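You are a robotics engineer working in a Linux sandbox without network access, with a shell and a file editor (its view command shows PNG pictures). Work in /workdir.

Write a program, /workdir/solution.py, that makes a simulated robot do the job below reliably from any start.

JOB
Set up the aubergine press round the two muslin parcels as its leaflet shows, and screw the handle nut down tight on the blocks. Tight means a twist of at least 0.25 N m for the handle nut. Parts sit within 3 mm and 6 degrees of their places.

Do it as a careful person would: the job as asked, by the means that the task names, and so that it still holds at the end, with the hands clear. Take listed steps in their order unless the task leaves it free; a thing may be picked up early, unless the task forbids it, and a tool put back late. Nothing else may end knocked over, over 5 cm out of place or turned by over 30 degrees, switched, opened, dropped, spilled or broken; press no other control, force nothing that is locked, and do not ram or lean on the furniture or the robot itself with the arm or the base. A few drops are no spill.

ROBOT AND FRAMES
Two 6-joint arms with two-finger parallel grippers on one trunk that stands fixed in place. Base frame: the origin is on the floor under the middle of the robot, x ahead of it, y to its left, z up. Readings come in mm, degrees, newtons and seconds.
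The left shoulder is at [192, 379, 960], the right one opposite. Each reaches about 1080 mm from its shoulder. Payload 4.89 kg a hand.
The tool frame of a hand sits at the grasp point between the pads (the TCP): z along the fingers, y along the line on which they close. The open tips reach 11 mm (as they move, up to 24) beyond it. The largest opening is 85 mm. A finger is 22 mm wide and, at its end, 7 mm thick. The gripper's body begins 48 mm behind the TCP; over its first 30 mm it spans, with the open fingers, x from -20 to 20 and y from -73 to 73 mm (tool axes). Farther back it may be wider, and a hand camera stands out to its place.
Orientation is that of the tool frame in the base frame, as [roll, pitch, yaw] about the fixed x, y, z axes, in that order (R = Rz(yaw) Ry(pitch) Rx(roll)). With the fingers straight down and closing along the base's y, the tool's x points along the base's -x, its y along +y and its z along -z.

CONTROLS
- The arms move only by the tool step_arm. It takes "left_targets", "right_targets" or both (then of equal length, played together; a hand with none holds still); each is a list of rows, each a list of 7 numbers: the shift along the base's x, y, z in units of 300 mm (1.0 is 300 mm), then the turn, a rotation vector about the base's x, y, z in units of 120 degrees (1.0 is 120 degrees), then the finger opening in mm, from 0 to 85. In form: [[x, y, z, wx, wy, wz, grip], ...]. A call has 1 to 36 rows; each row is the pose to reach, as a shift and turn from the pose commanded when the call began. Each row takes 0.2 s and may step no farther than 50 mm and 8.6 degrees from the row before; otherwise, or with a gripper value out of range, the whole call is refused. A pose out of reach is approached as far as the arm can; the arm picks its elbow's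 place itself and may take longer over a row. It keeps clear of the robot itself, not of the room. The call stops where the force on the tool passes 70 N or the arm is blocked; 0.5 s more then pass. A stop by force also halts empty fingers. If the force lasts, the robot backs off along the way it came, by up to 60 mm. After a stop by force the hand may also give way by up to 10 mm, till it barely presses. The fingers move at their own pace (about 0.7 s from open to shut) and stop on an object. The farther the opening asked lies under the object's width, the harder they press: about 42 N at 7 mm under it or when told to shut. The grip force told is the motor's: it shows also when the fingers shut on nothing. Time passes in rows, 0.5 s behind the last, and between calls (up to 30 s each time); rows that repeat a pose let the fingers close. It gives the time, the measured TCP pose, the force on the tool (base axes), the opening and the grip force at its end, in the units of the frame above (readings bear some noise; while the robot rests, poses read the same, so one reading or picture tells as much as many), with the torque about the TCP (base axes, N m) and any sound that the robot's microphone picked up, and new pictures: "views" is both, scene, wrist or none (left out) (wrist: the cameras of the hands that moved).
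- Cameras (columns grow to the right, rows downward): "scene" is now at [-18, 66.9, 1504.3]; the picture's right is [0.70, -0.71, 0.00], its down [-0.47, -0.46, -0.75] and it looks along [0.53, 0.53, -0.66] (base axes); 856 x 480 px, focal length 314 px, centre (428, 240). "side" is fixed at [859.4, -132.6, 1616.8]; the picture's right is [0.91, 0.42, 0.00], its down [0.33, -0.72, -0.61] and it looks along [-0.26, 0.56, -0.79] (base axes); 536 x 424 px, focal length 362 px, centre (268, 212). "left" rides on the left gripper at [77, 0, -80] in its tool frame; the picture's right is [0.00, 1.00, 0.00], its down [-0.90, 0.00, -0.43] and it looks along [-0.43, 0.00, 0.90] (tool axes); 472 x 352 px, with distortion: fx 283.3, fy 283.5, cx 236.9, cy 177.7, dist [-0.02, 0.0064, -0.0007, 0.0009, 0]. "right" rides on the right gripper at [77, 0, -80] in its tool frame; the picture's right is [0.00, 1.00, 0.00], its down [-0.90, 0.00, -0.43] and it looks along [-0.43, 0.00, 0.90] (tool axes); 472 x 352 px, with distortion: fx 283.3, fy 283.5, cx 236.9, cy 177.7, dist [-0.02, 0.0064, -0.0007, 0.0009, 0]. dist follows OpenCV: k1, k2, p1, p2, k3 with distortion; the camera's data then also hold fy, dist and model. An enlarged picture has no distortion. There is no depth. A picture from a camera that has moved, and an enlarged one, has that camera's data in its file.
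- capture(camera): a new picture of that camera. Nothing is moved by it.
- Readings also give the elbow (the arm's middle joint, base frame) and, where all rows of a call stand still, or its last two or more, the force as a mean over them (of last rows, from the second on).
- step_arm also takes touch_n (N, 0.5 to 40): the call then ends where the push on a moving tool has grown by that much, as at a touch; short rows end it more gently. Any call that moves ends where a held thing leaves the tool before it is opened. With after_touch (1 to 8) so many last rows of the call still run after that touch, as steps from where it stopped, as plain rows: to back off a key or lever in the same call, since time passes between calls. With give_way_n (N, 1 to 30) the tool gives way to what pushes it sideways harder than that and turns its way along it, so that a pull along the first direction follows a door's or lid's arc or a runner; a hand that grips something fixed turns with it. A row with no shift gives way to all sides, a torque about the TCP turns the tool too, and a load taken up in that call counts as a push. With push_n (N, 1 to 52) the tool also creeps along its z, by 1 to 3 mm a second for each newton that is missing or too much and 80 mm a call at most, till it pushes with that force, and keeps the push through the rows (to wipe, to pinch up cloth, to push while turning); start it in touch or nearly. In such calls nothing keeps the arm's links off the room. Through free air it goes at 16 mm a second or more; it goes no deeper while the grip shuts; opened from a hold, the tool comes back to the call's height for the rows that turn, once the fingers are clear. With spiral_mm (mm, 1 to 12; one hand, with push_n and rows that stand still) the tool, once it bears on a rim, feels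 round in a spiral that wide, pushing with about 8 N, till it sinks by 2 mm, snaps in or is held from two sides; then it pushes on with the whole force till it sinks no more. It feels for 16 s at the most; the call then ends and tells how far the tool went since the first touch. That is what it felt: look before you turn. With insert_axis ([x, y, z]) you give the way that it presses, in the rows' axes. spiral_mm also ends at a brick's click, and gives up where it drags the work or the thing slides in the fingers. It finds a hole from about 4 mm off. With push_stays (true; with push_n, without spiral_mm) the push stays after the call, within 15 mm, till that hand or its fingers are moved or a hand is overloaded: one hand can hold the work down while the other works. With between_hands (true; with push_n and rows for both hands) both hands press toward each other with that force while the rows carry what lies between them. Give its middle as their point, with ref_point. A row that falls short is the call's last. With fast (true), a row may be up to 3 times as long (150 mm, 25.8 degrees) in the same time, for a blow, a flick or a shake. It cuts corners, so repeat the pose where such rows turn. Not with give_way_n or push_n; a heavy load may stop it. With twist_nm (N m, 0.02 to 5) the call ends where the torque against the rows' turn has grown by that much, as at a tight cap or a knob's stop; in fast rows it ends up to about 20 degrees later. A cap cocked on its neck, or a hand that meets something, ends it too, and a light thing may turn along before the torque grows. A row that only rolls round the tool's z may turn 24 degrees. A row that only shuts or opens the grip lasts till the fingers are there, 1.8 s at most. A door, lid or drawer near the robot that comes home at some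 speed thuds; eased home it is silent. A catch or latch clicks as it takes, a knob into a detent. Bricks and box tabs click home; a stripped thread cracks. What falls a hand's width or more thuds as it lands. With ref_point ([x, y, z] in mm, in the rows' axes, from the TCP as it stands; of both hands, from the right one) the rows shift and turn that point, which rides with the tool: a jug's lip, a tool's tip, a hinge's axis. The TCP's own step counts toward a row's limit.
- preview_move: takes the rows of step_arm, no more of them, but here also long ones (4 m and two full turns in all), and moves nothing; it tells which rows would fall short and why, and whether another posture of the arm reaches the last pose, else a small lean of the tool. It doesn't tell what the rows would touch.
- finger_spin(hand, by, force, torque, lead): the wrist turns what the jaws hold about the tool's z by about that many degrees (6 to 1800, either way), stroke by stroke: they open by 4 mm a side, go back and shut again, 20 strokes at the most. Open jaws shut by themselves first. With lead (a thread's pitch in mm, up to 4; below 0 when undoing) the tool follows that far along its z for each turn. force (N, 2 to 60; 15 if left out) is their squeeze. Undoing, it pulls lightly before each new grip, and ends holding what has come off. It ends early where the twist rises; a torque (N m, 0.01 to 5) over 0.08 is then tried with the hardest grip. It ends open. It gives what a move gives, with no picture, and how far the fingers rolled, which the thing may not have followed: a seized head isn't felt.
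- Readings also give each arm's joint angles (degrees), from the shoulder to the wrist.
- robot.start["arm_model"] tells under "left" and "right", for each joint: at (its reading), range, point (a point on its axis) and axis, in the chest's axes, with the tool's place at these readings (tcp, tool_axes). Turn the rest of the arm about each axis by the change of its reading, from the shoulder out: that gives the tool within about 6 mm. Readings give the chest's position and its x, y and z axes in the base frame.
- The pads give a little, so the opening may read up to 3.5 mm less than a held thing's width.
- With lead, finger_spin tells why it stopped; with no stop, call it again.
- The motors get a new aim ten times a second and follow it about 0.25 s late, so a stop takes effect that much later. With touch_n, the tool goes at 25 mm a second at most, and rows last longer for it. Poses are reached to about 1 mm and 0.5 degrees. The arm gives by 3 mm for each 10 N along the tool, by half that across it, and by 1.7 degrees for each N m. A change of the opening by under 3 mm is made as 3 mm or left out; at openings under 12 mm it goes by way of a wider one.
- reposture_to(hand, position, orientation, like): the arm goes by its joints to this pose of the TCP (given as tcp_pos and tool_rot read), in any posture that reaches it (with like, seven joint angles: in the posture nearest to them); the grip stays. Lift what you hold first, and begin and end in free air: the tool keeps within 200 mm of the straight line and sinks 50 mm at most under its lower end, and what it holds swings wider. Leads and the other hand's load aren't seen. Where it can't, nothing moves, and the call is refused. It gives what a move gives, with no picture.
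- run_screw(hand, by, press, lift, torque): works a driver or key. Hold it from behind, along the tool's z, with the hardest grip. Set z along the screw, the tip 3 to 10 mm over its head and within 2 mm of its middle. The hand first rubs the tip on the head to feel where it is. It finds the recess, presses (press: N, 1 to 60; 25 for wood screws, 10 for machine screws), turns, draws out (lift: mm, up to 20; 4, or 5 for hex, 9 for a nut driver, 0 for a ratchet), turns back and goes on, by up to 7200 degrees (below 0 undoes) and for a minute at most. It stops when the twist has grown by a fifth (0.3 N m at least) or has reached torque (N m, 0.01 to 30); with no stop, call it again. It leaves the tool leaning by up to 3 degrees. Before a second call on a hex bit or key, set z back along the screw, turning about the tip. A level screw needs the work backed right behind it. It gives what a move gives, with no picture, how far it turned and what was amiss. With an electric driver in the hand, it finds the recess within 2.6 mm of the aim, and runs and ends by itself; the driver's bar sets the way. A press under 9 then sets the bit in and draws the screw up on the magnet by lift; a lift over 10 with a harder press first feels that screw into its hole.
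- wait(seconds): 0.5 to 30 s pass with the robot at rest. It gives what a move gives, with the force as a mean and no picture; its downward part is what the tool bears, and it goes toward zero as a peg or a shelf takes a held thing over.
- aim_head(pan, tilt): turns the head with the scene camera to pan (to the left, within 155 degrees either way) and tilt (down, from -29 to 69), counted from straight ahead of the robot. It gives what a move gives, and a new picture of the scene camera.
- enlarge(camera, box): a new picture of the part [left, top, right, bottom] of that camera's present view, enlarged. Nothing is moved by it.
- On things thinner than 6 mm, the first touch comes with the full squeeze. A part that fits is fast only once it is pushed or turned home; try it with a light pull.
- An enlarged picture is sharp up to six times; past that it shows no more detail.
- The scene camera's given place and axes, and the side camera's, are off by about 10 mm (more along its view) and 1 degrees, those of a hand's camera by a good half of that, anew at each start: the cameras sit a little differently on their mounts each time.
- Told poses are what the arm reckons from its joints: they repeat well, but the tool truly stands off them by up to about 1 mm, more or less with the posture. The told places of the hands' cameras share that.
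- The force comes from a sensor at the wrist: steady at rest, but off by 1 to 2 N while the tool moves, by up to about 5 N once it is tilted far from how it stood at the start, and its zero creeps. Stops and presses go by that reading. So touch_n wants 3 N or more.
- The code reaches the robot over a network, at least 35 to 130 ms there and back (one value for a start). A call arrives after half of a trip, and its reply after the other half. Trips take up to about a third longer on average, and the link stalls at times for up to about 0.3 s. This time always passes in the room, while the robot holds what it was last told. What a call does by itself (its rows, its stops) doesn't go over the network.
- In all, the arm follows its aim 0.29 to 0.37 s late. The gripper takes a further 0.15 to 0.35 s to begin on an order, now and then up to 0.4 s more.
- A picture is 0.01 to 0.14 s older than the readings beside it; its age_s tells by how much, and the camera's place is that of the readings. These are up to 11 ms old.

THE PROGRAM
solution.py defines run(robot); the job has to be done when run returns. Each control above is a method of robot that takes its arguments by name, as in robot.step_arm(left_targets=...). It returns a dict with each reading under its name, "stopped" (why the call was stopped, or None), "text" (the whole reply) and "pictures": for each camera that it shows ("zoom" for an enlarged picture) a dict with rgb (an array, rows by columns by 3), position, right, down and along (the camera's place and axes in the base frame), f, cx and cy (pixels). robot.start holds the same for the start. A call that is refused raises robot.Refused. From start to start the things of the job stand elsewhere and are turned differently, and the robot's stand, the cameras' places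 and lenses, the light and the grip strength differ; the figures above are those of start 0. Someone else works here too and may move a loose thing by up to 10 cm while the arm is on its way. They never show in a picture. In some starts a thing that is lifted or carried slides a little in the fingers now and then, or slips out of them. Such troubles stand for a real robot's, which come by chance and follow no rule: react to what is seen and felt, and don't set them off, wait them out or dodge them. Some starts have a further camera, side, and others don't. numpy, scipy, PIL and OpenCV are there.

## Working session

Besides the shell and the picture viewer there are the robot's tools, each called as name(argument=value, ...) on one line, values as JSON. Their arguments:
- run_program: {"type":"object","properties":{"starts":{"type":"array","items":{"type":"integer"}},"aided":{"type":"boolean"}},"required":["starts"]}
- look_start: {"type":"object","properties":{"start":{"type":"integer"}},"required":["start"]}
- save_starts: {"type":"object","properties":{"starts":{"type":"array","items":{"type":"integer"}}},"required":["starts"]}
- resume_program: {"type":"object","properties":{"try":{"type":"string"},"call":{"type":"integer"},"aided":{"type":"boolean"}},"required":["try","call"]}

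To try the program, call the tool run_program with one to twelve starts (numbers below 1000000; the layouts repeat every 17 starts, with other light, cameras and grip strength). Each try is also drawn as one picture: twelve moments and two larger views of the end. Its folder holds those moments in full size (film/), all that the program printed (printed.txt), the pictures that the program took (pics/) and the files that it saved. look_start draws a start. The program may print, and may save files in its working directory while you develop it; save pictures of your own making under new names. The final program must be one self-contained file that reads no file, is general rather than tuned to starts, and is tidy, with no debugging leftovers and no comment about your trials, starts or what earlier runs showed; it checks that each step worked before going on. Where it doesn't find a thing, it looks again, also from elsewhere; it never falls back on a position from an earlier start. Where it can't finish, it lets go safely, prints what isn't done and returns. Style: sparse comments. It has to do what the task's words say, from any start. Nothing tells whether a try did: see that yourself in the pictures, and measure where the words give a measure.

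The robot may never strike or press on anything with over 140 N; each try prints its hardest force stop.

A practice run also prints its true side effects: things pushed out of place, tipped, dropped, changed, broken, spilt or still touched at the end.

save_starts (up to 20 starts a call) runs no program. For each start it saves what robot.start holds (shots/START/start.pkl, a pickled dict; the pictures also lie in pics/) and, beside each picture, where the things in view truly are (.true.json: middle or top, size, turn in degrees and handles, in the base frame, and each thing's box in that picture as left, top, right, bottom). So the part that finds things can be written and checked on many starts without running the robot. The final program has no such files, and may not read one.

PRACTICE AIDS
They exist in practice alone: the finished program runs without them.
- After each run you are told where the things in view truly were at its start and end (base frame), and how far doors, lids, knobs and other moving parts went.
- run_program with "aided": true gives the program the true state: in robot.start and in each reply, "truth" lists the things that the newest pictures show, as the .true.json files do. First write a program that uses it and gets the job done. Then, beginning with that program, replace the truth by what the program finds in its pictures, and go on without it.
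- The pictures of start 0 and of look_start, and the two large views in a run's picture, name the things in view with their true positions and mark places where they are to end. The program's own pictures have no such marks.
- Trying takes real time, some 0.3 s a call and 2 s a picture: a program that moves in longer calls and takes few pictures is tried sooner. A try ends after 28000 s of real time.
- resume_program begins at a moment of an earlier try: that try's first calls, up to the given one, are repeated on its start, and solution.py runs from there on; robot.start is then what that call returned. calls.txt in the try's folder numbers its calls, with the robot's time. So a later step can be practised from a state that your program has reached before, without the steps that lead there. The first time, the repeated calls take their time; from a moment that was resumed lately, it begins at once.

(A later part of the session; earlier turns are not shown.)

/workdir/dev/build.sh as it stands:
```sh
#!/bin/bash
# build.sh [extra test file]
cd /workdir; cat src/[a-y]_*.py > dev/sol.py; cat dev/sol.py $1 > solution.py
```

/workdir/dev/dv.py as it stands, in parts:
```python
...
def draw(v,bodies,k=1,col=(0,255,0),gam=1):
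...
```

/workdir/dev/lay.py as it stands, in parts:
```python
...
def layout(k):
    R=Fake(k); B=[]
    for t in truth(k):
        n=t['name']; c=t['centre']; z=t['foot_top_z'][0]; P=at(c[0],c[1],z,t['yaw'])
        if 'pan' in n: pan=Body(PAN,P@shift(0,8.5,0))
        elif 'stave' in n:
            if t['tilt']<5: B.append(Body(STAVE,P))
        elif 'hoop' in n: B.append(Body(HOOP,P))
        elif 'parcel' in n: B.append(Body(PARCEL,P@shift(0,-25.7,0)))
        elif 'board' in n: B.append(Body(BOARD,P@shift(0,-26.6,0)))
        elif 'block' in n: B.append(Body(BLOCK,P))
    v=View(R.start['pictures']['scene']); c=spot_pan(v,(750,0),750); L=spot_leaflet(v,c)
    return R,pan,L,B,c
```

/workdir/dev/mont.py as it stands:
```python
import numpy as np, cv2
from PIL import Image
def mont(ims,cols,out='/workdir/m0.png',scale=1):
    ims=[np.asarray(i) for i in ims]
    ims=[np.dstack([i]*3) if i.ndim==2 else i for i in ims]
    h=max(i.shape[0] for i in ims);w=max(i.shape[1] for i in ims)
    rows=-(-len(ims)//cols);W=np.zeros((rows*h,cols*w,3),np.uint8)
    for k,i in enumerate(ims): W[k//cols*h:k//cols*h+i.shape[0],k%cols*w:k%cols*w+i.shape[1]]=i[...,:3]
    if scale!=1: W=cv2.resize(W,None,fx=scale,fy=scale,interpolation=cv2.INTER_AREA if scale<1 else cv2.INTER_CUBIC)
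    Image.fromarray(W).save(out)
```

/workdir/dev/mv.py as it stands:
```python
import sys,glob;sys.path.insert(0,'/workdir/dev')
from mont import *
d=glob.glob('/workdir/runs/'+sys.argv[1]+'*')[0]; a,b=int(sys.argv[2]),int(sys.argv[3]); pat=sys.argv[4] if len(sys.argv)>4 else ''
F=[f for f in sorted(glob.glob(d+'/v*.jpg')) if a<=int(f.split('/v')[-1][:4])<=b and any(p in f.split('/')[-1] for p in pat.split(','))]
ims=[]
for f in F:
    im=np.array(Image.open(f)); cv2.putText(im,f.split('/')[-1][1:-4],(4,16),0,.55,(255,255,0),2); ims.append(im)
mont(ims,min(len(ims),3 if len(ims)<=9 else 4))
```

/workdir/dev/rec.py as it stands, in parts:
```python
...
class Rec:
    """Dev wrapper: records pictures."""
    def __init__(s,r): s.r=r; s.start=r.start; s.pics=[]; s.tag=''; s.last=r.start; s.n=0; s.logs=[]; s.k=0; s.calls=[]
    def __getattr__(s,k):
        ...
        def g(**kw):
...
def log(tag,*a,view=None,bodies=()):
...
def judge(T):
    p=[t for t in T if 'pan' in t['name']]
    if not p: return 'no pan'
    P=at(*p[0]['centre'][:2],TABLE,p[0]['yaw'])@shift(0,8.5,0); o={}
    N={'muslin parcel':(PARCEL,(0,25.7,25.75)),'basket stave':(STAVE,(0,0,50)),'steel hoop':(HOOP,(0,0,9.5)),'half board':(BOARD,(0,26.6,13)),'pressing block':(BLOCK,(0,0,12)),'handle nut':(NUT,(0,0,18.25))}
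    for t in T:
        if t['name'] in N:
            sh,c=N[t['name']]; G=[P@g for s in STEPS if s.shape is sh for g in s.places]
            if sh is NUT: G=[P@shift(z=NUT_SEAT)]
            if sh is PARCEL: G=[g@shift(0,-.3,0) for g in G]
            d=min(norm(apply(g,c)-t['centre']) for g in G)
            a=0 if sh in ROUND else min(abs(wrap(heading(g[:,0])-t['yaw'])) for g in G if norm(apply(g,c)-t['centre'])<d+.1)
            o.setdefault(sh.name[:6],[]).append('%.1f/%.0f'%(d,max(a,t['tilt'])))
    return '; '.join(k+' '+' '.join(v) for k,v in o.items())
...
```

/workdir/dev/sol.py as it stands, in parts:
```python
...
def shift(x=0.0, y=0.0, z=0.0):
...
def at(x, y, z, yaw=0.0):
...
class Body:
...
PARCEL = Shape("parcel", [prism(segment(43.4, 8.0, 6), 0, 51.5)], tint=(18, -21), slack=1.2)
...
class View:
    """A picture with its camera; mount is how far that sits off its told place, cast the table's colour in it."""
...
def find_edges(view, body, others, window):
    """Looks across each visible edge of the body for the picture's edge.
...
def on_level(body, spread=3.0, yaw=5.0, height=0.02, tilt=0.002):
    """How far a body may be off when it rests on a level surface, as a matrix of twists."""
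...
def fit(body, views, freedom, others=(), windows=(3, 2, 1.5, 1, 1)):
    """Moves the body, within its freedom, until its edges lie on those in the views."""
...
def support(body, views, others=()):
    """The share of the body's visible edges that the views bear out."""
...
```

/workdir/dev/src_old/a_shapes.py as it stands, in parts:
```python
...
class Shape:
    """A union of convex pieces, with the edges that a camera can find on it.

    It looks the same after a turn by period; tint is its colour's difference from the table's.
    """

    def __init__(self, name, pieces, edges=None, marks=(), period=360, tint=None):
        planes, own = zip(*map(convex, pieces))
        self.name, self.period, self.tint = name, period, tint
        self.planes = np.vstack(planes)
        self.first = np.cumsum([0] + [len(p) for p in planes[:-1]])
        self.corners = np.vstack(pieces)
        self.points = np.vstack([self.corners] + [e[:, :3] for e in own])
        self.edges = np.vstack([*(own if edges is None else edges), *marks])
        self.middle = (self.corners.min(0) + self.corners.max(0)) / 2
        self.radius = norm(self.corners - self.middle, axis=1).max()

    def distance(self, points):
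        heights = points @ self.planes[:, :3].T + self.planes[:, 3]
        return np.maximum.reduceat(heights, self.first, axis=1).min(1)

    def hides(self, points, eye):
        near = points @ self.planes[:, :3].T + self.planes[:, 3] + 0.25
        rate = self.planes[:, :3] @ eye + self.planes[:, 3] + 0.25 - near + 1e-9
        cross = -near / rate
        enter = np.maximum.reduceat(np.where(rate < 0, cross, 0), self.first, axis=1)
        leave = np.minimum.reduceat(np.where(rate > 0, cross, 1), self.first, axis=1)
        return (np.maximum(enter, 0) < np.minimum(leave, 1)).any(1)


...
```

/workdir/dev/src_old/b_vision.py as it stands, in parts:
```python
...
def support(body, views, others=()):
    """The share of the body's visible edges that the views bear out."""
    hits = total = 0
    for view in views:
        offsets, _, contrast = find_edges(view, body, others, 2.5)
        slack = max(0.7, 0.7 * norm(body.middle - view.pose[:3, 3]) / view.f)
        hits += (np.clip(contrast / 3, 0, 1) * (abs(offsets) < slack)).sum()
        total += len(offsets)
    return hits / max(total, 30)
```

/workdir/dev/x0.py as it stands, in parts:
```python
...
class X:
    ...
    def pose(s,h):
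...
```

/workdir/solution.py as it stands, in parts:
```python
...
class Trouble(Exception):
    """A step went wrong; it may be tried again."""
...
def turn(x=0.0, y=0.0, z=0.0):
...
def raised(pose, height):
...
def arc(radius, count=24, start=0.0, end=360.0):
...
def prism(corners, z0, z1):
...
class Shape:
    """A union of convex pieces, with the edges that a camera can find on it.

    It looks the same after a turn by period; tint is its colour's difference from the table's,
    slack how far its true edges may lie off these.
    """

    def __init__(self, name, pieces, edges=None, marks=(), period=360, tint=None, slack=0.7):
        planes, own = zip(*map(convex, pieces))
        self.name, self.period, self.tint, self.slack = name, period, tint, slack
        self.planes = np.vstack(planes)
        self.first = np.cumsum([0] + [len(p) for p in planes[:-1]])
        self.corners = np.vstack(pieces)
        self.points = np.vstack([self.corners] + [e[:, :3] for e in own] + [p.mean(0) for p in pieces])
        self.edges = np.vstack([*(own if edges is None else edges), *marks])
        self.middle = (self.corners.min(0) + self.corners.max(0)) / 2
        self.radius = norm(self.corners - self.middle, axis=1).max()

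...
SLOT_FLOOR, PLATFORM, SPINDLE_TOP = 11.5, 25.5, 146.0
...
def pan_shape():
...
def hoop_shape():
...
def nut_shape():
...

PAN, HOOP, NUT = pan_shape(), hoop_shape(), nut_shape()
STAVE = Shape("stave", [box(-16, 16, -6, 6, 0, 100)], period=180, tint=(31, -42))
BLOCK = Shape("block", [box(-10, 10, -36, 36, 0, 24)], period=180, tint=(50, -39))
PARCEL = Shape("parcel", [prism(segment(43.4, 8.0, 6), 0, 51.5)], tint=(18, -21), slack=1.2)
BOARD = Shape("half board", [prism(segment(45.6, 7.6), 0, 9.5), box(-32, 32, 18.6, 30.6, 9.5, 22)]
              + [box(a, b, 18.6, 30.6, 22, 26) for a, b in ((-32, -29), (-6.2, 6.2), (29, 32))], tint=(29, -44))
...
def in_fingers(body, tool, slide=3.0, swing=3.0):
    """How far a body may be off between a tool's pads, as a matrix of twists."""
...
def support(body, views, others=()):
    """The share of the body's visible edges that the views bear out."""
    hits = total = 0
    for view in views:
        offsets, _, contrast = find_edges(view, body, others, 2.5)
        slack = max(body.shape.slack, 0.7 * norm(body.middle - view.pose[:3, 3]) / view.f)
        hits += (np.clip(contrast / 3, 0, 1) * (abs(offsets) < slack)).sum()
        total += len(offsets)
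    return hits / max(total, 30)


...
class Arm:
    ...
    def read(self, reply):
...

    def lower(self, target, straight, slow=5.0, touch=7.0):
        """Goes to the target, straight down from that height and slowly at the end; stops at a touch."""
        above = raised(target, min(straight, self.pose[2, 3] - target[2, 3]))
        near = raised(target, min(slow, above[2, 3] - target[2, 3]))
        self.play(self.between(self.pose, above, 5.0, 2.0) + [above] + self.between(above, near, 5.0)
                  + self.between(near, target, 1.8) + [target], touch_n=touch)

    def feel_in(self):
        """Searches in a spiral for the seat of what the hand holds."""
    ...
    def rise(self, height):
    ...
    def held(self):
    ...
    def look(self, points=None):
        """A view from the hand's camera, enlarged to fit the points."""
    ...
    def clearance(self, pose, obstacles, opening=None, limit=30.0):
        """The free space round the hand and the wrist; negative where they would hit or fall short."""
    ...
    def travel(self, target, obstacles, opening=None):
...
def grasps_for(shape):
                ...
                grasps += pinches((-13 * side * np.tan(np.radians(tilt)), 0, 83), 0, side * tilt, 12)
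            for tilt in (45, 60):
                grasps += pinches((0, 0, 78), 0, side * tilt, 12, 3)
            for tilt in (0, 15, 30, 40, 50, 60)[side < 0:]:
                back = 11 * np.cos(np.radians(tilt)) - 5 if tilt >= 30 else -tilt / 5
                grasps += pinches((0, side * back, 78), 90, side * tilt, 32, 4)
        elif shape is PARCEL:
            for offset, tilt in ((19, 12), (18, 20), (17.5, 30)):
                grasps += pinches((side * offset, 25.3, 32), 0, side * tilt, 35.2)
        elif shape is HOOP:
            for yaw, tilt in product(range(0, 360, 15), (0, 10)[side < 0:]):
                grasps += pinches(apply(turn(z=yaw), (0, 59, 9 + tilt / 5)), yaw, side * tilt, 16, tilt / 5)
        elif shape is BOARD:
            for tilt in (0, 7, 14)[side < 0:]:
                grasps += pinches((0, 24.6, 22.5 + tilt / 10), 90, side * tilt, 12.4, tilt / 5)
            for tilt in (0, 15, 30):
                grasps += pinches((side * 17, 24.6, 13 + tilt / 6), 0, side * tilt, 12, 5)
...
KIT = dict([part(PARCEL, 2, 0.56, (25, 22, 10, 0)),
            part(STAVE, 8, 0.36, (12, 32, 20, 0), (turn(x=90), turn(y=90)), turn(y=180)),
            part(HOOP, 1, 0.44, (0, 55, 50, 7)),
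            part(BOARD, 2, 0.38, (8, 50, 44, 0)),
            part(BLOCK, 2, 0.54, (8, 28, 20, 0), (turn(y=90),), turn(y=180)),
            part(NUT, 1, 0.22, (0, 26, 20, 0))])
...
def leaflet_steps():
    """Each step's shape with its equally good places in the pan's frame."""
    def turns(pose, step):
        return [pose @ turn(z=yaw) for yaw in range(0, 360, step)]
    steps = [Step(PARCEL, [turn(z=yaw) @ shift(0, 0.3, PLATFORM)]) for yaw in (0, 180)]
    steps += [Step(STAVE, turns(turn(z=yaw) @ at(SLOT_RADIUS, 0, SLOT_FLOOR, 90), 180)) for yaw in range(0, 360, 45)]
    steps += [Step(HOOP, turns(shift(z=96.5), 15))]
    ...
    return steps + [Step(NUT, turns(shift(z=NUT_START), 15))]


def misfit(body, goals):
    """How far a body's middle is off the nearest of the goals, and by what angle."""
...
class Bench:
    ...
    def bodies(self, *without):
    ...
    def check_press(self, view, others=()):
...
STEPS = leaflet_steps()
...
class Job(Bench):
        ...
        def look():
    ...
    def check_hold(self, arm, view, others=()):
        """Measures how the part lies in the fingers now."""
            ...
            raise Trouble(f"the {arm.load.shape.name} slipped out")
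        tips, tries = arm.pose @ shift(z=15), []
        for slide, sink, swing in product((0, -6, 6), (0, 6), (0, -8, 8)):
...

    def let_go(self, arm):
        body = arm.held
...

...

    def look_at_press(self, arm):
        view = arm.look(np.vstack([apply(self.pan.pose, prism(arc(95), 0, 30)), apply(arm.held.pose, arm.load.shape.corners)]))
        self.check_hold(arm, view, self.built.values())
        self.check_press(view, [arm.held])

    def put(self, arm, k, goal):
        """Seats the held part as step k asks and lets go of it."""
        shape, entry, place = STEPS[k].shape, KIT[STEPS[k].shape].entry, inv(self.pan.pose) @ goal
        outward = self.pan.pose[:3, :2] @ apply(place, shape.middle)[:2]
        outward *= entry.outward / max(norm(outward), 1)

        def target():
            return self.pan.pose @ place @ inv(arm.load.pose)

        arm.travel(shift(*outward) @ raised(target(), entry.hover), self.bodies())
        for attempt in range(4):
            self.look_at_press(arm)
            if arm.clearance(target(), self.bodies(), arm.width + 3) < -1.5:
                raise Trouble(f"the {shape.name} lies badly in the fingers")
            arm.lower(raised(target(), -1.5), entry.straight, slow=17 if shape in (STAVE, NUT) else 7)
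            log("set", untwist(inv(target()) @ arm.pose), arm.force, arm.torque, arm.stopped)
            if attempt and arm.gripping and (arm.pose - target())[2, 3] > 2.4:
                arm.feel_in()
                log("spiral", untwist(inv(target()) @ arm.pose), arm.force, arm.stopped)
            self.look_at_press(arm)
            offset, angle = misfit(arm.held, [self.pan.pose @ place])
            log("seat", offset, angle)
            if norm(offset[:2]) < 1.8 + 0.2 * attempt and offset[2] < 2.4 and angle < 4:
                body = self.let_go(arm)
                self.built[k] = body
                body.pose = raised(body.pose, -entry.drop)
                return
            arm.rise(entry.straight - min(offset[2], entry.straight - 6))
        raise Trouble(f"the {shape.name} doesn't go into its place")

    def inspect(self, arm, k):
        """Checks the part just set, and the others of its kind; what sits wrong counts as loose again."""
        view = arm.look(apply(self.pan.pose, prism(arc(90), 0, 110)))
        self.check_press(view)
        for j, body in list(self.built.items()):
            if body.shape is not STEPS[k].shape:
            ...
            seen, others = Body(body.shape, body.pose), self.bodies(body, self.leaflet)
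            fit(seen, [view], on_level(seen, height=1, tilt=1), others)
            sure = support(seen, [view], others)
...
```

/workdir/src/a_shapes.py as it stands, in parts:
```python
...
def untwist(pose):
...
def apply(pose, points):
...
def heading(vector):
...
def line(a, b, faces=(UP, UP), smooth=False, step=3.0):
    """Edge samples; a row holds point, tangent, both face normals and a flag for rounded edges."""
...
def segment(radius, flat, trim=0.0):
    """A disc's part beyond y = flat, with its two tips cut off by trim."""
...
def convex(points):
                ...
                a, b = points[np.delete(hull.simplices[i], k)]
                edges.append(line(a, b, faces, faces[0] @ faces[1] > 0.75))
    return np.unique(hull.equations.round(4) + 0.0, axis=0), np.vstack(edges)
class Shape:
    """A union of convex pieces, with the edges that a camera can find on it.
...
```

run_program(starts=[1,9], aided=true)

```text
start 1: the program ran to its end; ended at 130 s after 55 calls; force stops 0; side effects: none; picture: runs/014_start1/film.png
truly, at the start (base frame, mm): red press pan middle [761.0, -116.0, 813.0], turned -88.0 degrees; basket stave middle [796.0, 260.0, 795.0], turned -51.0 degrees; basket stave middle [832.0, 177.0, 795.0], turned -91.0 degrees; basket stave middle [729.0, 259.0, 795.0], turned 60.0 degrees; basket stave middle [735.0, 33.0, 795.0], turned -36.0 degrees; basket stave middle [871.0, 174.0, 795.0], turned -175.0 degrees; basket stave middle [984.0, 184.0, 790.0], turned -88.0 degrees; basket stave middle [862.0, 227.0, 795.0], turned -106.0 degrees; basket stave middle [871.0, 27.0, 795.0], turned -12.0 degrees; steel hoop middle [718.0, 149.0, 754.0], turned -91.0 degrees; muslin parcel middle [879.0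, -318.0, 771.0], turned -89.0 degrees; half board middle [810.0, -319.0, 758.0], turned -89.0 degrees; pressing block middle [708.0, -287.0, 757.0], turned -89.0 degrees; muslin parcel middle [881.0, -433.0, 771.0], turned -89.0 degrees; half board middle [812.0, -435.0, 758.0], turned -89.0 degrees; pressing block middle [709.0, -339.0, 757.0], turned -89.0 degrees
truly, at the end (base frame, mm): red press pan middle [761.0, -116.0, 813.0], turned -88.0 degrees; basket stave middle [796.0, 260.0, 795.0], turned -51.0 degrees; basket stave middle [832.0, 177.0, 795.0], turned -91.0 degrees; basket stave middle [729.0, 259.0, 795.0], turned 60.0 degrees; basket stave middle [735.0, 33.0, 795.0], turned -36.0 degrees; basket stave middle [871.0, 174.0, 795.0], turned -175.0 degrees; basket stave middle [984.0, 184.0, 790.0], turned -88.0 degrees; basket stave middle [862.0, 227.0, 795.0], turned -106.0 degrees; basket stave middle [871.0, 27.0, 795.0], turned -12.0 degrees; steel hoop middle [718.0, 149.0, 754.0], turned -91.0 degrees; muslin parcel middle [879.0, -317.0, 771.0], turned -89.0 degrees; half board middle [810.0, -319.0, 758.0], turned -89.0 degrees; pressing block middle [708.0, -287.0, 757.0], turned -89.0 degrees; muslin parcel middle [795.0, -119.0, 792.0], turned -88.0 degrees; half board middle [812.0, -435.0, 758.0], turned -89.0 degrees; pressing block middle [709.0, -339.0, 757.0], turned -89.0 degrees
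Traceback (most recent call last):
  File "solution.py", line 1437, in work
    self.advance()
    ~~~~~~~~~~~~^^
  File "solution.py", line 1419, in advance
    self.inspect(arm, todo[0])
    ~~~~~~~~~~~~^^^^^^^^^^^^^^
  File "solution.py", line 1303, in inspect
    raise Trouble(f"the {STEPS[k].shape.name} sits wrong")
<run_path>.Trouble: the parcel sits wrong

During handling of the above exception, another exception occurred:

Traceback (most recent call last):
  File "solution.py", line 1549, in drive
    t=J.work()
  File "solution.py", line 1438, in work
    except (Trouble, self.robot.Refused) as error:
TypeError: catching classes that do not inherit from BaseException is not allowed

start 9: the program ran to its end; ended at 131 s after 56 calls; force stops 0; side effects: none; picture: runs/014_start9/film.png
truly, at the start (base frame, mm): red press pan middle [760.0, -67.0, 813.0], turned 101.0 degrees; basket stave middle [892.0, 215.0, 795.0], turned 135.0 degrees; basket stave middle [850.0, 230.0, 795.0], turned -90.0 degrees; basket stave middle [850.0, 170.0, 795.0], turned -90.0 degrees; basket stave middle [947.0, 157.0, 795.0], turned -123.0 degrees; basket stave middle [938.0, 281.0, 795.0], turned 90.0 degrees; basket stave middle [751.0, 103.0, 795.0], turned 42.0 degrees; basket stave middle [798.0, 87.0, 795.0], turned 37.0 degrees; basket stave middle [891.0, 165.0, 795.0], turned 119.0 degrees; steel hoop middle [721.0, 218.0, 754.0], turned -102.0 degrees; muslin parcel middle [883.0, -293.0, 771.0], turned -91.0 degrees; half board middle [814.0, -292.0, 758.0], turned -91.0 degrees; pressing block middle [713.0, -256.0, 757.0], turned -91.0 degrees; muslin parcel middle [881.0, -409.0, 771.0], turned -91.0 degrees; half board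 middle [811.0, -408.0, 758.0], turned -91.0 degrees; pressing block middle [712.0, -308.0, 757.0], turned -91.0 degrees
truly, at the end (base frame, mm): red press pan middle [760.0, -67.0, 813.0], turned 101.0 degrees; basket stave middle [892.0, 215.0, 795.0], turned 135.0 degrees; basket stave middle [850.0, 230.0, 795.0], turned -90.0 degrees; basket stave middle [850.0, 170.0, 795.0], turned -90.0 degrees; basket stave middle [947.0, 157.0, 795.0], turned -123.0 degrees; basket stave middle [938.0, 281.0, 795.0], turned 90.0 degrees; basket stave middle [751.0, 103.0, 795.0], turned 42.0 degrees; basket stave middle [798.0, 87.0, 795.0], turned 37.0 degrees; basket stave middle [891.0, 165.0, 795.0], turned 119.0 degrees; steel hoop middle [721.0, 218.0, 754.0], turned -102.0 degrees; muslin parcel middle [883.0, -293.0, 771.0], turned -91.0 degrees; half board middle [814.0, -292.0, 758.0], turned -91.0 degrees; pressing block middle [713.0, -256.0, 757.0], turned -91.0 degrees; muslin parcel middle [726.0, -78.0, 792.0], turned 101.0 degrees; half board middle [811.0, -408.0, 758.0], turned -91.0 degrees; pressing block middle [712.0, -308.0, 757.0], turned -91.0 degrees
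Traceback (most recent call last):
  File "solution.py", line 1437, in work
    self.advance()
    ~~~~~~~~~~~~^^
  File "solution.py", line 1419, in advance
    self.inspect(arm, todo[0])
    ~~~~~~~~~~~~^^^^^^^^^^^^^^
  File "solution.py", line 1303, in inspect
    raise Trouble(f"the {STEPS[k].shape.name} sits wrong")
<run_path>.Trouble: the parcel sits wrong

During handling of the above exception, another exception occurred:

Traceback (most recent call last):
  File "solution.py", line 1549, in drive
    t=J.work()
  File "solution.py", line 1438, in work
    except (Trouble, self.robot.Refused) as error:
TypeError: catching classes that do not inherit from BaseException is not allowed
```

```bash
cd /workdir; cut -c1-190 runs/014_start1/log.txt; tail -14 runs/014_start9/log.txt | cut -c1-190; python3 dev/mv.py 014_start1 40 60 ""; ls runs/014_start1
```

```text
   0    0s === ck 0
  13   28s cal left [ -6.2    1.59 -12.59  -0.13  -0.3   -0.6 ] pan(760.7,-115.9,812.5|-88.3 lean 0.0)
  26   62s cal right [ 4.01 -0.72 -1.99  0.21 -0.07  0.07] pan(761.2,-116.4,812.5|-88.4 lean 0.0)
  26   62s === ck 0
  33   76s found stave(728.0,259.6,795.0|59.2 lean 0.0) 2.22
  33   76s found stave(795.7,260.5,795.0|128.7 lean 0.0) 2.16
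  33   76s found hoop(717.5,148.7,754.5|-0.0 lean 0.0) 2.03
  33   76s found stave(984.2,184.2,790.0|93.0 lean 0.0) 2.03
  33   76s found stave(734.4,32.0,795.0|145.2 lean 0.0) 1.96
  33   76s found stave(862.5,227.0,795.0|73.1 lean 0.0) 1.88
  33   76s found stave(871.5,173.9,795.0|5.0 lean 0.0) 1.86
  33   76s found stave(871.3,26.7,795.0|167.9 lean 0.0) 1.86
  33   76s found stave(831.5,177.5,795.0|90.7 lean 0.0) 1.77
  40   92s found handle nut(673.2,-440.0,763.3|137.2 lean 0.0) 1.77
  40   92s found half board(809.6,-318.4,758.0|-88.7 lean 0.0) 1.65
  40   92s found half board(811.7,-435.1,758.0|-88.9 lean 0.0) 1.61
  40   92s found block(708.6,-338.6,757.0|91.1 lean 0.0) 1.53
  40   92s found parcel(881.4,-434.1,770.8|-89.4 lean 0.0) 1.42
  40   92s found block(707.6,-286.4,757.0|91.3 lean 0.0) 1.40
  40   92s found parcel(879.3,-317.9,770.8|-89.2 lean 0.0) 1.38
  40   92s === ck 0
  40   92s plan 0 parcel(881.4,-434.1,770.8|-89.4 lean 0.0) right 12.00 35.20 51.20 2.08 direct
  43  112s look parcel(881.3,-435.4,770.7|-88.9 lean 0.0) [-0.14 -1.32 -0.  ] 0.83
  44  115s down [-0.56  0.03 -0.57 -0.2   0.2  -0.02] [-0.2 -2.1  0.5] None
  45  115s look parcel(881.3,-435.1,770.7|-88.9 lean 0.0) [-0.01  0.31 -0.  ] 0.83
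  46  118s grip 33.60 23.40 [-0.1 -2.3  2.9]
  48  119s hold [-3.17  0.49 -1.33 -0.01  0.19 -0.01] 0.85 0.85 33.60
  50  123s hold [-2.21  0.2  -0.71  0.01  0.07  0.06] 0.91 0.91 33.60
  50  123s pan [ 0.17 -0.6   0.01] 0.74
  51  126s set [ 0.09  0.31  1.49 -0.01  0.14 -0.01] [ 0.2 -1.5 -0.4] [0.17 0.04 0.01] None
  52  126s hold [ 0.22 -0.1   0.2   0.   -0.31  0.02] 0.92 0.92 33.60
  52  126s pan [-0.28 -0.06 -0.14] 0.76
  52  126s seat [-0.22 -0.16 -1.11] 0.46
  55  130s pan [0.07 0.61 0.06] 0.83
  55  130s placed 0 [-0.47 -3.35 -1.05] 0.59 0.89 WRONG
  41   93s plan 0 parcel(880.0,-408.9,770.8|-91.4 lean 0.0) right 12.00 35.20 51.20 2.08 direct
  43  108s look parcel(880.4,-409.0,770.7|-91.0 lean 0.0) [ 0.43 -0.11 -0.  ] 0.74
  44  112s down [-0.47 -0.42 -0.2  -0.2  -0.1   0.  ] [-0.6 -0.1 -0.4] None
  45  112s look parcel(880.7,-409.5,770.7|-90.9 lean 0.0) [ 0.26 -0.43 -0.  ] 0.76
  46  114s grip 34.00 25.20 [-0.8  0.1 -0.5]
  48  116s hold [ 2.48 -0.07 -2.06  0.03  0.33 -0.18] 0.91 0.91 34.00
  51  124s hold [ 0.62  0.14 -0.32  0.03 -0.57 -0.16] 0.89 0.89 34.00
  51  124s pan [ 0.04 -0.77 -0.18] 0.86
  52  127s set [ 0.25  0.92  1.14  0.03  0.16 -0.01] [ 1.  -0.3 -0.9] [0.   0.12 0.05] None
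  53  127s hold [-0.16 -0.09  0.12  0.01  0.17 -0.04] 0.95 0.95 34.00
  53  127s pan [-0.04  0.04  0.06] 0.90
  53  127s seat [-0.13 -0.33 -1.37] 0.37
  56  131s pan [-0.2   0.52  0.14] 0.88
  56  131s placed 0 [ 0.36 -3.99 -1.22] 1.16 0.97 WRONG
calls.txt
ck0000.pkl
ck0026.pkl
ck0040.pkl
film
film.png
log.txt
pics
printed.txt
rec.pkl
solution.py
v0043_look.jpg
v0045_look.jpg
v0048_hold.jpg
v0050_hold.jpg
v0050_pan.jpg
v0052_hold.jpg
v0052_pan.jpg
v0055_pan.jpg
v0055_placed.jpg
```

View /workdir/m0.png

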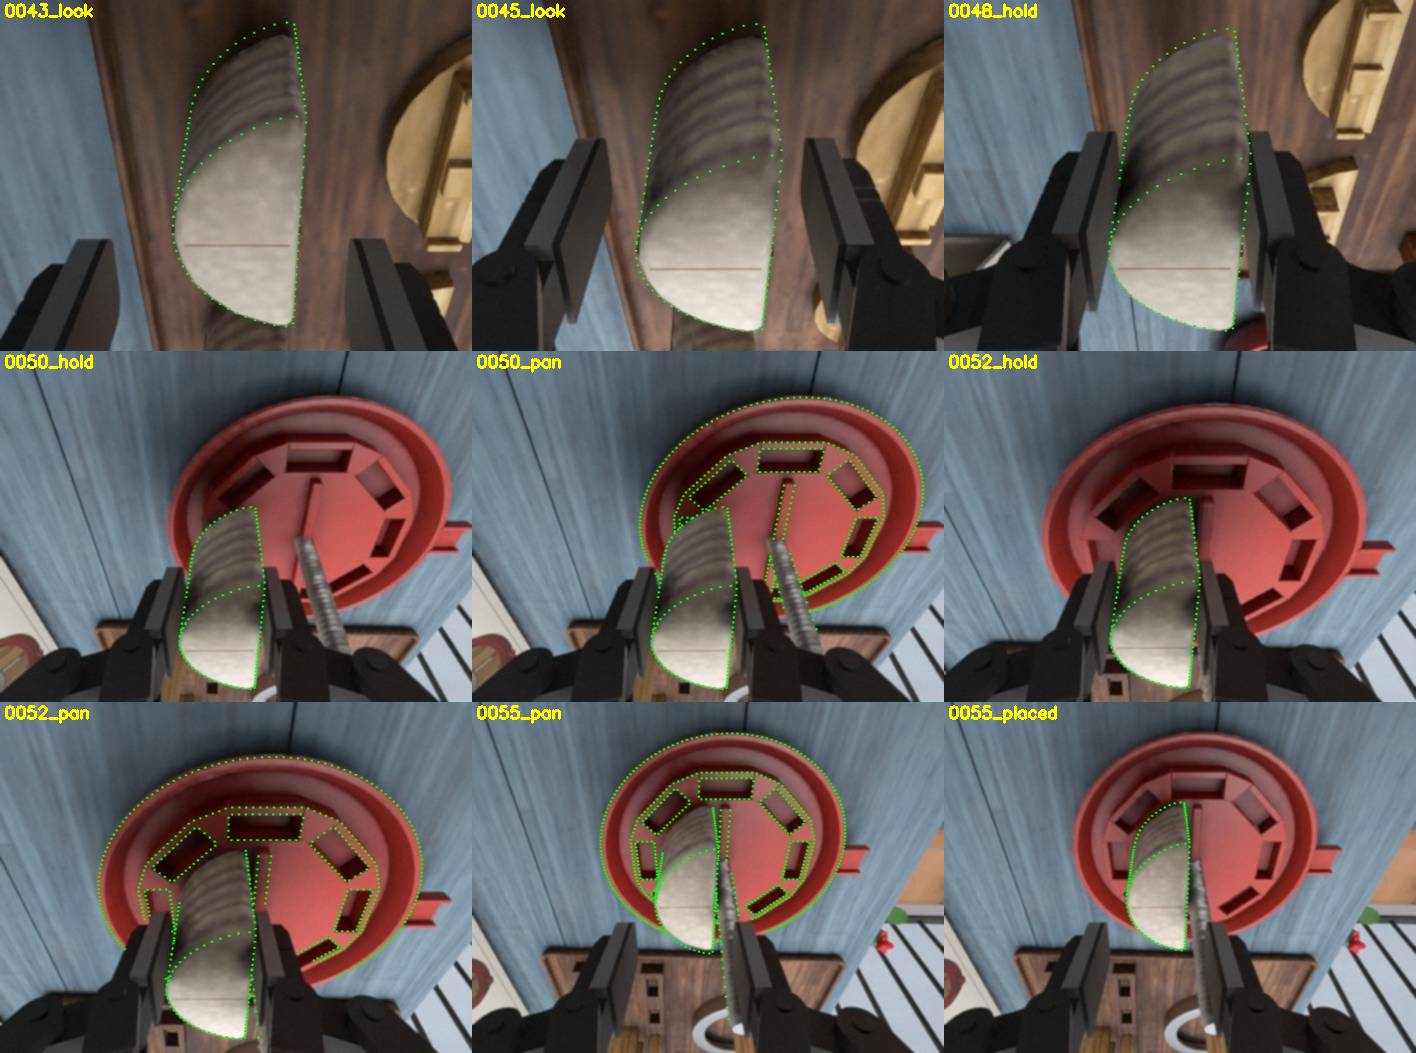

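```bash
cd /workdir && cat > /tmp/a.py <<'E'
import sys,glob;sys.path.insert(0,'/workdir/dev')
from dv import *
ims=[]
for r,ns in (('014_start1',(43,45,55)),('014_start9',(43,45,56))):
    D=pickle.load(open(f'/workdir/runs/{r}/rec.pkl','rb'))
    for p in D['pics']:
        if p['n'] in ns:
            m,c=D['arms'][p['cam']]; v=View(p['pic'],m,p['w'],c)
            T=[t for t in p['truth'] if 'parcel' in t['name']]
            if p['n']==43: print(T[-1])
            B=[Body(PARCEL,at(*t['centre'][:2],t['foot_top_z'][0],t['yaw'])@shift(0,-25.7,0)) for t in T]
            v.rgb=p['pic']['rgb'].astype(np.float32)
            ims.append(draw(v,B,k=1.3,gam=.6))
mont(ims,3)
E
python3 /tmp/a.py
```

```text
{'name': 'muslin parcel', 'centre': [881.0, -433.0, 771.0], 'size': [86.0, 36.0, 52.0], 'yaw': -89.0, 'tilt': 0, 'foot_top_z': [745.0, 797.0]}
{'name': 'muslin parcel', 'centre': [881.0, -409.0, 771.0], 'size': [86.0, 36.0, 52.0], 'yaw': -91.0, 'tilt': 0, 'foot_top_z': [745.0, 797.0]}
```

View /workdir/m0.png

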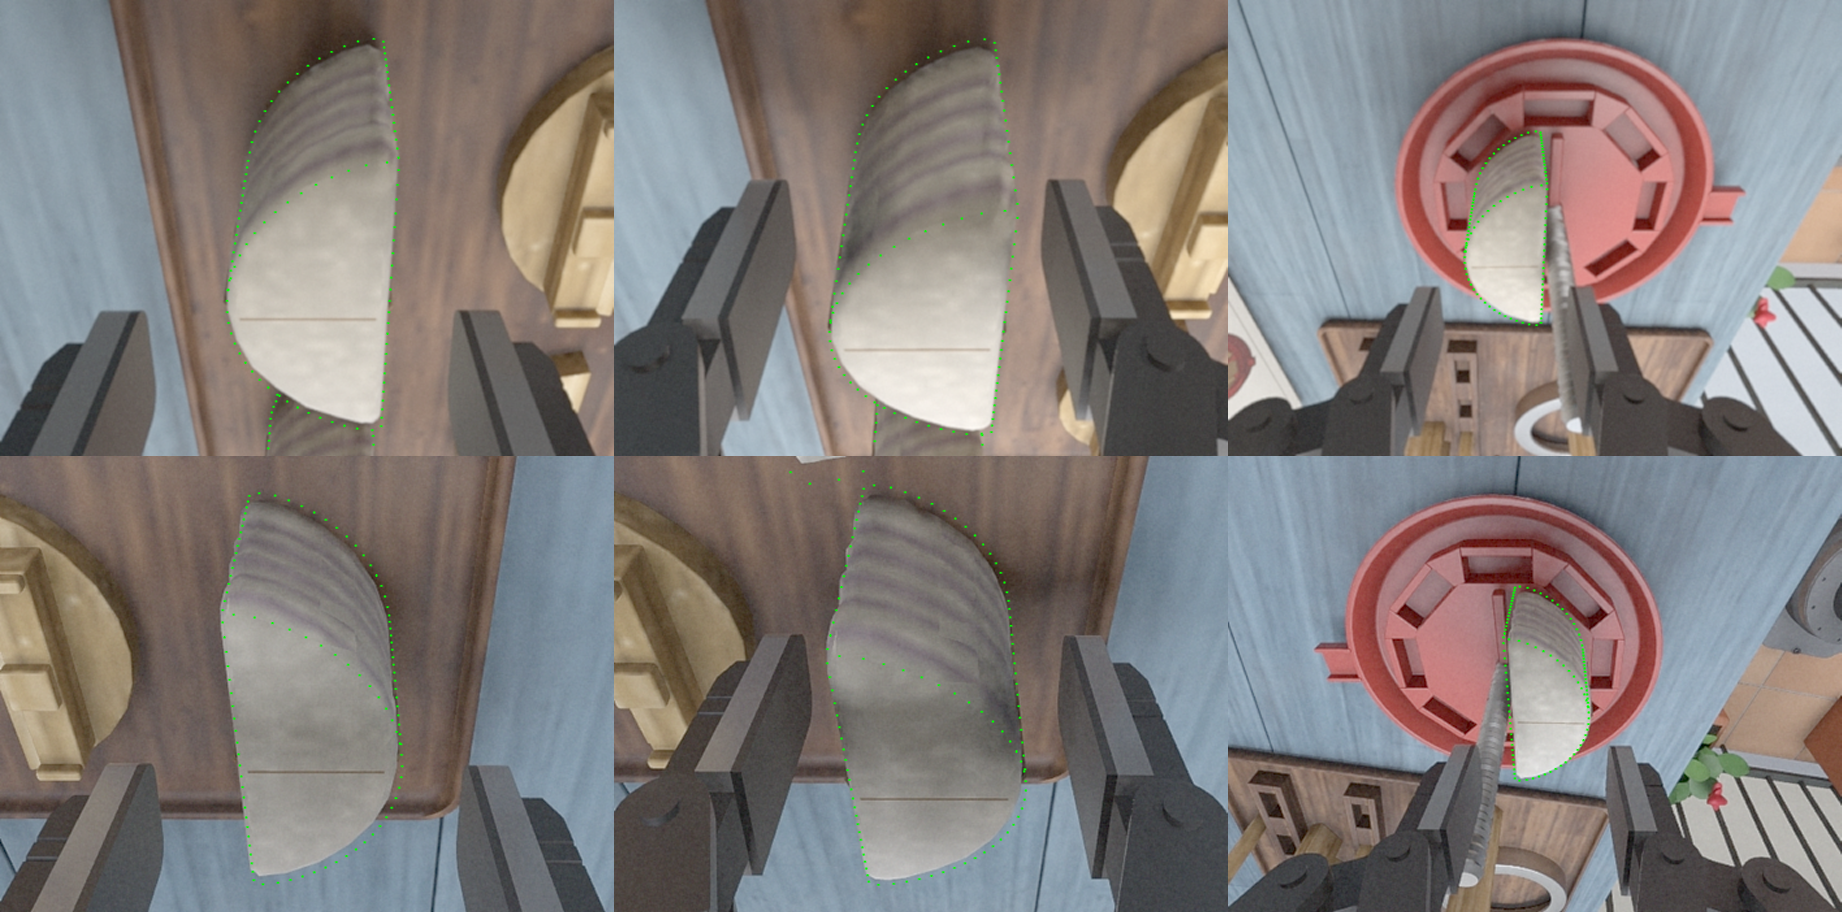

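```bash
cd /workdir && sed -i 's/faces\[0\] @ faces\[1\] > 0.75/faces[0] @ faces[1] > 0.68/' src/a_shapes.py && dev/build.sh dev/rec.py && cat > dev/tp.py <<'E'
from dv import *
from scipy.optimize import minimize
def parcel(R,flat,trim,H,rt,rb,zs,string=True):
    layers=[(rb,0),(.3*rb,.3*rb),(0,rb),(0,H-rt),(.3*rt,H-.3*rt),(rt,H)]
    P=np.array([(x,y,z) for i,z in layers for x,y in segment(R-i,flat+i,trim)])
    return Shape('parcel',[P],marks=[line((0,12,zs),(0,39,zs),step=1.2)] if string else (),slack=.8)
V=[]
for r in ('009_start11','010_start11','014_start1','014_start9'):
    D=pickle.load(open(f'/workdir/runs/{r}/rec.pkl','rb'))
    for L in D['logs']:
        n,P=L['bodies'][0]
        if n=='parcel' and L['tag'] in('look','placed'):
            p=D['pics'][L['pic']]; m,c=D['arms'][p['cam']]; P=at(*P[:2,3],745 if L['tag']=='look' else 765.5,heading(P[:,0]))
            T=[t for t in p['truth'] or [] if 'parcel' in t['name']]
            t=min(T,key=lambda t:norm(t['centre']-apply(P,(0,25.7,26)))) if T else None
            V.append((View(p['pic'],m,p['w'],c),P,t))
print(len(V))
def ev(x,show=False):
    S=parcel(*x); tot=0
    for v,P,t in V:
        b=Body(S,P.copy()); fit(b,[v],on_level(b),windows=(3,1.5,1))
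        o,_,c=find_edges(v,b,(),2.); w=np.clip(c/3,0,1); tot+=(w*np.exp(-(o/.8)**2)).mean()
        if show:
            h=Body(S,b.pose.copy()); fit(h,[v],on_level(h,3,5,3,1),windows=(2,1.5,1,.8))
            print('%.2f'%support(b,[v]),'free',untwist(inv(b.pose)@h.pose),'truth',t and (apply(b.pose,(0,25.7,26))-t['centre'])@b.pose[:3,:3])
    return -tot/len(V)
x=np.array([43.2,8.1,5,51.5,2.5,2.5,52]); best=ev(x); print(best)
for step in (.8,.4,.2):
  for rep in range(2):
    for i in range(len(x)):
        for s in(-1,1):
            y=x.copy(); y[i]+=s*step*(2 if i in(2,4,5) else 1)
            if y[i]>.2:
                e=ev(y)
                if e<best: best,x=e,y; break
  print(best,x)
ev(x,True)
S=parcel(*x); ims=[]
for v,P,t in V[-9:]:
    b=Body(S,P.copy()); fit(b,[v],on_level(b),windows=(3,1.5,1)); ims.append(draw(v,[b],gam=.6))
mont(ims,3)
E
cd dev; time python3 tp.py
```

```text
13
-0.7863158302262357
-0.8556212227581678 [43.2  7.3  6.6 50.7  2.5  2.5 51.2]
-0.860156653755844 [43.2  7.3  8.2 50.7  2.5  2.5 51.2]
-0.8659076791370054 [43.2  7.1  9.  50.7  2.5  2.9 51.2]
0.97 free [ 0.71  0.02 -0.76  0.02  0.01  0.12] truth None
1.00 free [-0.17  0.06  0.36  0.08 -0.21 -0.01] truth None
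0.98 free [-0.42  0.04 -0.7   0.04 -0.22 -0.1 ] truth None
0.36 free [-0.07  0.05 -0.1   0.06 -0.08 -0.04] truth None
0.99 free [-0.38  0.03 -0.67  0.03 -0.23 -0.09] truth None
0.98 free [-0.32  0.05 -0.56  0.05 -0.21 -0.1 ] truth None
0.97 free [ 0.31  0.07  0.27  0.13 -0.08 -0.01] truth None
0.92 free [ 0.04  0.05 -0.04  0.05 -0.1  -0.05] truth [-0.38  0.78  0.  ]
0.92 free [ 1.05  0.04  0.74  0.06  0.05 -0.2 ] truth [-1.31  0.71  0.  ]
0.93 free [ 0.42 -0.01  0.68  0.11  0.33  0.15] truth [-0.83  0.53 -0.5 ]
0.99 free [-0.04 -0.01 -0.44  0.05  0.59 -0.  ] truth [ 0.85 -0.33 -0.  ]
0.97 free [-0.71  0.1   0.41  0.09 -0.06 -0.06] truth [ 1.71 -0.21  0.  ]
0.90 free [ 0.03  0.01  0.25  0.02 -0.35 -0.04] truth [ 1.44  1.69 -0.5 ]
real	0m12.518s
user	0m12.309s
sys	0m0.148s
```

View /workdir/m0.png

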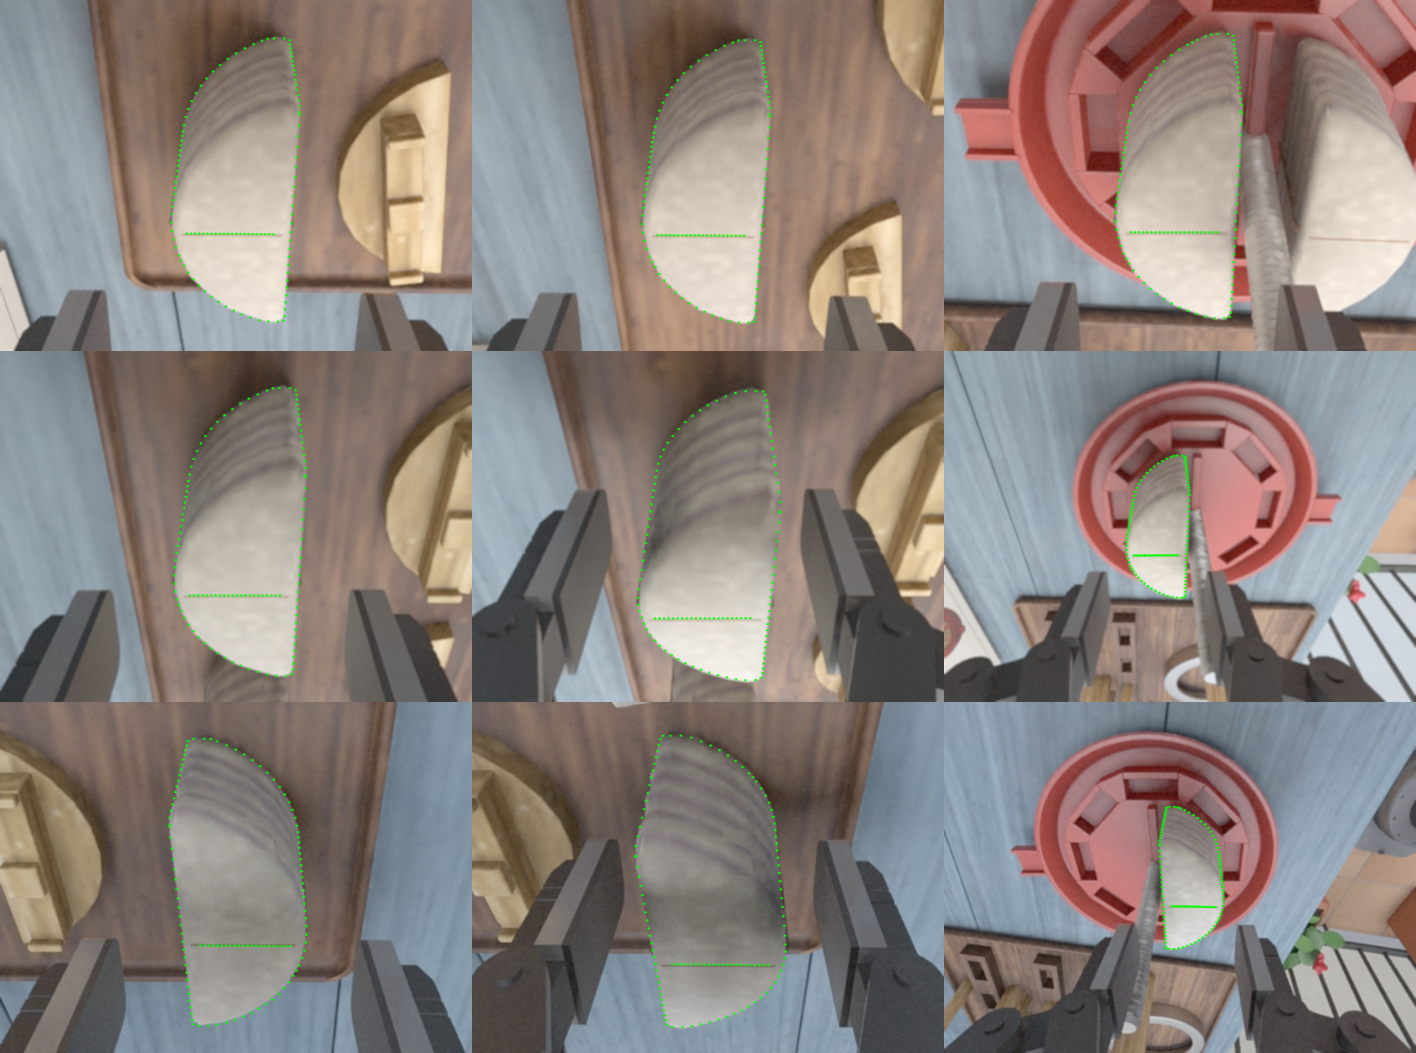

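```bash
cd /workdir && cat > dev/ed.py <<'E'
def sub(f,a,b):
    f='/workdir/'+f; s=open(f).read(); assert s.count(a)==1,(f,s.count(a),a); open(f,'w').write(s.replace(a,b))
def cut(f,a,b,new):
    f='/workdir/'+f; s=open(f).read(); i=s.index(a); j=s.index(b,i) if b else len(s); open(f,'w').write(s[:i]+new+s[j:])
A,B,C,D,E,F=['src/'+n+'.py' for n in('a_shapes','b_vision','c_search','d_arm','e_grasps','f_job')]
E
cd dev && python3 - <<'E_'
from ed import *
sub(A,'''PAN, HOOP, NUT = pan_shape(), hoop_shape(), nut_shape()''','''def parcel_shape():
    layers = ((2.8, 0), (0.8, 0.8), (0, 2.8), (0, 48.3), (0.8, 50), (2.5, 50.8))
    points = [(x, y, z) for inset, z in layers for x, y in segment(43.2 - inset, 7.2 + inset, 8.5)]
    string = line((0, 12, 51.2), (0, 39, 51.2), step=1.2)
    return Shape("parcel", [np.array(points)], marks=[string], tint=(18, -21))


PAN, HOOP, NUT, PARCEL = pan_shape(), hoop_shape(), nut_shape(), parcel_shape()''')
cut(A,'PARCEL = Shape("parcel"','BOARD = Shape','')
sub(A,'''tint is its colour's difference from the table's,
    slack how far its true edges may lie off these.''','''tint is its colour's difference from the table's.''')
sub(A,", tint=None, slack=0.7):",", tint=None):")
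sub(A,"self.tint, self.slack = name, period, tint, slack","self.tint = name, period, tint")
sub(B,"max(body.shape.slack,","max(0.7,")
sub(E,"(side * offset, 25.3, 32), 0, side * tilt, 35.2)","(side * offset, 24.7, 32), 0, side * tilt, 34.5)")
sub(E,"shift(0, 0.3, PLATFORM)","shift(0, 0.6, PLATFORM)")
cut(F,"        tips, tries = arm.pose","    def let_go",'''        tips, body = arm.pose @ shift(z=15), arm.held
        fit(body, [view], in_fingers(body, arm.pose, 0.2, 0.3), others, (2, 1.5, 1, 0.8))
        tries = [(support(body, [view], others) + 0.1, body)]
        for slide, sink, swing in product((0, -6, 6), (0, 6), (0, -8, 8)) if tries[0][0] < 0.95 else ():
            body = Body(body.shape, tips @ shift(slide, 0, sink) @ turn(y=swing) @ inv(tips) @ arm.held.pose)
            fit(body, [view], in_fingers(body, arm.pose, 3, 3), others, (3, 2, 1.2, 0.8))
            tries.append((support(body, [view], others), body))
        merit, body = max(tries, key=lambda option: option[0])
        log("hold", untwist(inv(arm.held.pose) @ body.pose), tries[0][0] - 0.1, *["SLID %.2f" % merit][:body is not tries[0][1]], arm.width, view=view, bodies=[body])
        arm.load.pose = inv(arm.pose) @ body.pose

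''')
cut(F,"    def look_at_press","    def inspect",'''    def look_at_press(self, arm):
        view = arm.look(np.vstack([apply(self.pan.pose, prism(arc(95), 0, 30)), apply(arm.held.pose, arm.load.shape.corners)]))
        self.check_hold(arm, view, self.built.values())
        self.check_press(view, [arm.held])
        return view

    def put(self, arm, k, goal):
        """Seats the held part as step k asks and lets go of it."""
        shape, entry, place = STEPS[k].shape, KIT[STEPS[k].shape].entry, inv(self.pan.pose) @ goal
        outward = self.pan.pose[:3, :2] @ apply(place, shape.middle)[:2]
        outward *= entry.outward / max(norm(outward), 1)

        def target():
            return self.pan.pose @ place @ inv(arm.load.pose)

        arm.travel(shift(*outward) @ raised(target(), entry.hover), self.bodies())
        self.look_at_press(arm)
        for attempt in range(4):
            if arm.clearance(target(), self.bodies(), arm.width + 3) < -1.5:
                raise Trouble(f"the {shape.name} lies badly in the fingers")
            arm.lower(raised(target(), 0 if entry.drop else -2.5), entry.straight, 18 if shape in (STAVE, NUT) else 8)
            log("set", untwist(inv(target()) @ arm.pose), arm.force, arm.torque, arm.stopped)
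            if attempt and arm.gripping and (arm.pose - target())[2, 3] > 2.4:
                arm.feel_in()
                log("spiral", untwist(inv(target()) @ arm.pose), arm.force, arm.stopped)
            view, body = self.look_at_press(arm), arm.held
            height = misfit(body, [self.pan.pose @ place])[0][2]
            if height < 2.4 and not entry.drop:
                body.pose = raised(body.pose, -height)
                fit(body, [view], on_level(body, 1, 1), self.built.values(), (2, 1.5, 1, 0.8))
                arm.load.pose = inv(arm.pose) @ body.pose
            offset, angle = misfit(body, [self.pan.pose @ place])
            log("seat", offset, angle, "height", height)
            if height < 2.4 and norm(offset[:2]) < 1.5 + 0.3 * attempt and angle < 3.5:
                self.built[k] = Body(shape, raised(self.let_go(arm).pose, -entry.drop))
                return
            arm.rise(6)
            self.look_at_press(arm)
        raise Trouble(f"the {shape.name} doesn't go into its place")

''')
sub(D,"slow=5.0, touch=7.0","slow=5.0, touch=6.0")
sub(F,"fit(seen, [view], on_level(seen, height=1, tilt=1), others)","fit(seen, [view], on_level(seen, height=0.3, tilt=0.5), others)")
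sub('dev/rec.py',"s.r=r; s.start","s.r=r; s.Refused=r.Refused; s.start")
sub('dev/rec.py',"(PARCEL,(0,25.7,25.75))","(PARCEL,(0,25.1,26))")
sub('dev/rec.py',"            if sh is PARCEL: G=[g@shift(0,-.3,0) for g in G]\n","")
sub('dev/lay.py',"P@shift(0,-25.7,0)","P@shift(0,-25.2,0)")
E_
cd ..; dev/build.sh dev/rec.py; time python3 -c "
import solution as s; print(len(s.PARCEL.planes),len(s.PARCEL.edges),len(s.PARCEL.points))"
```

```text
161 837 930
real	0m0.491s
user	0m0.650s
sys	0m0.036s
```

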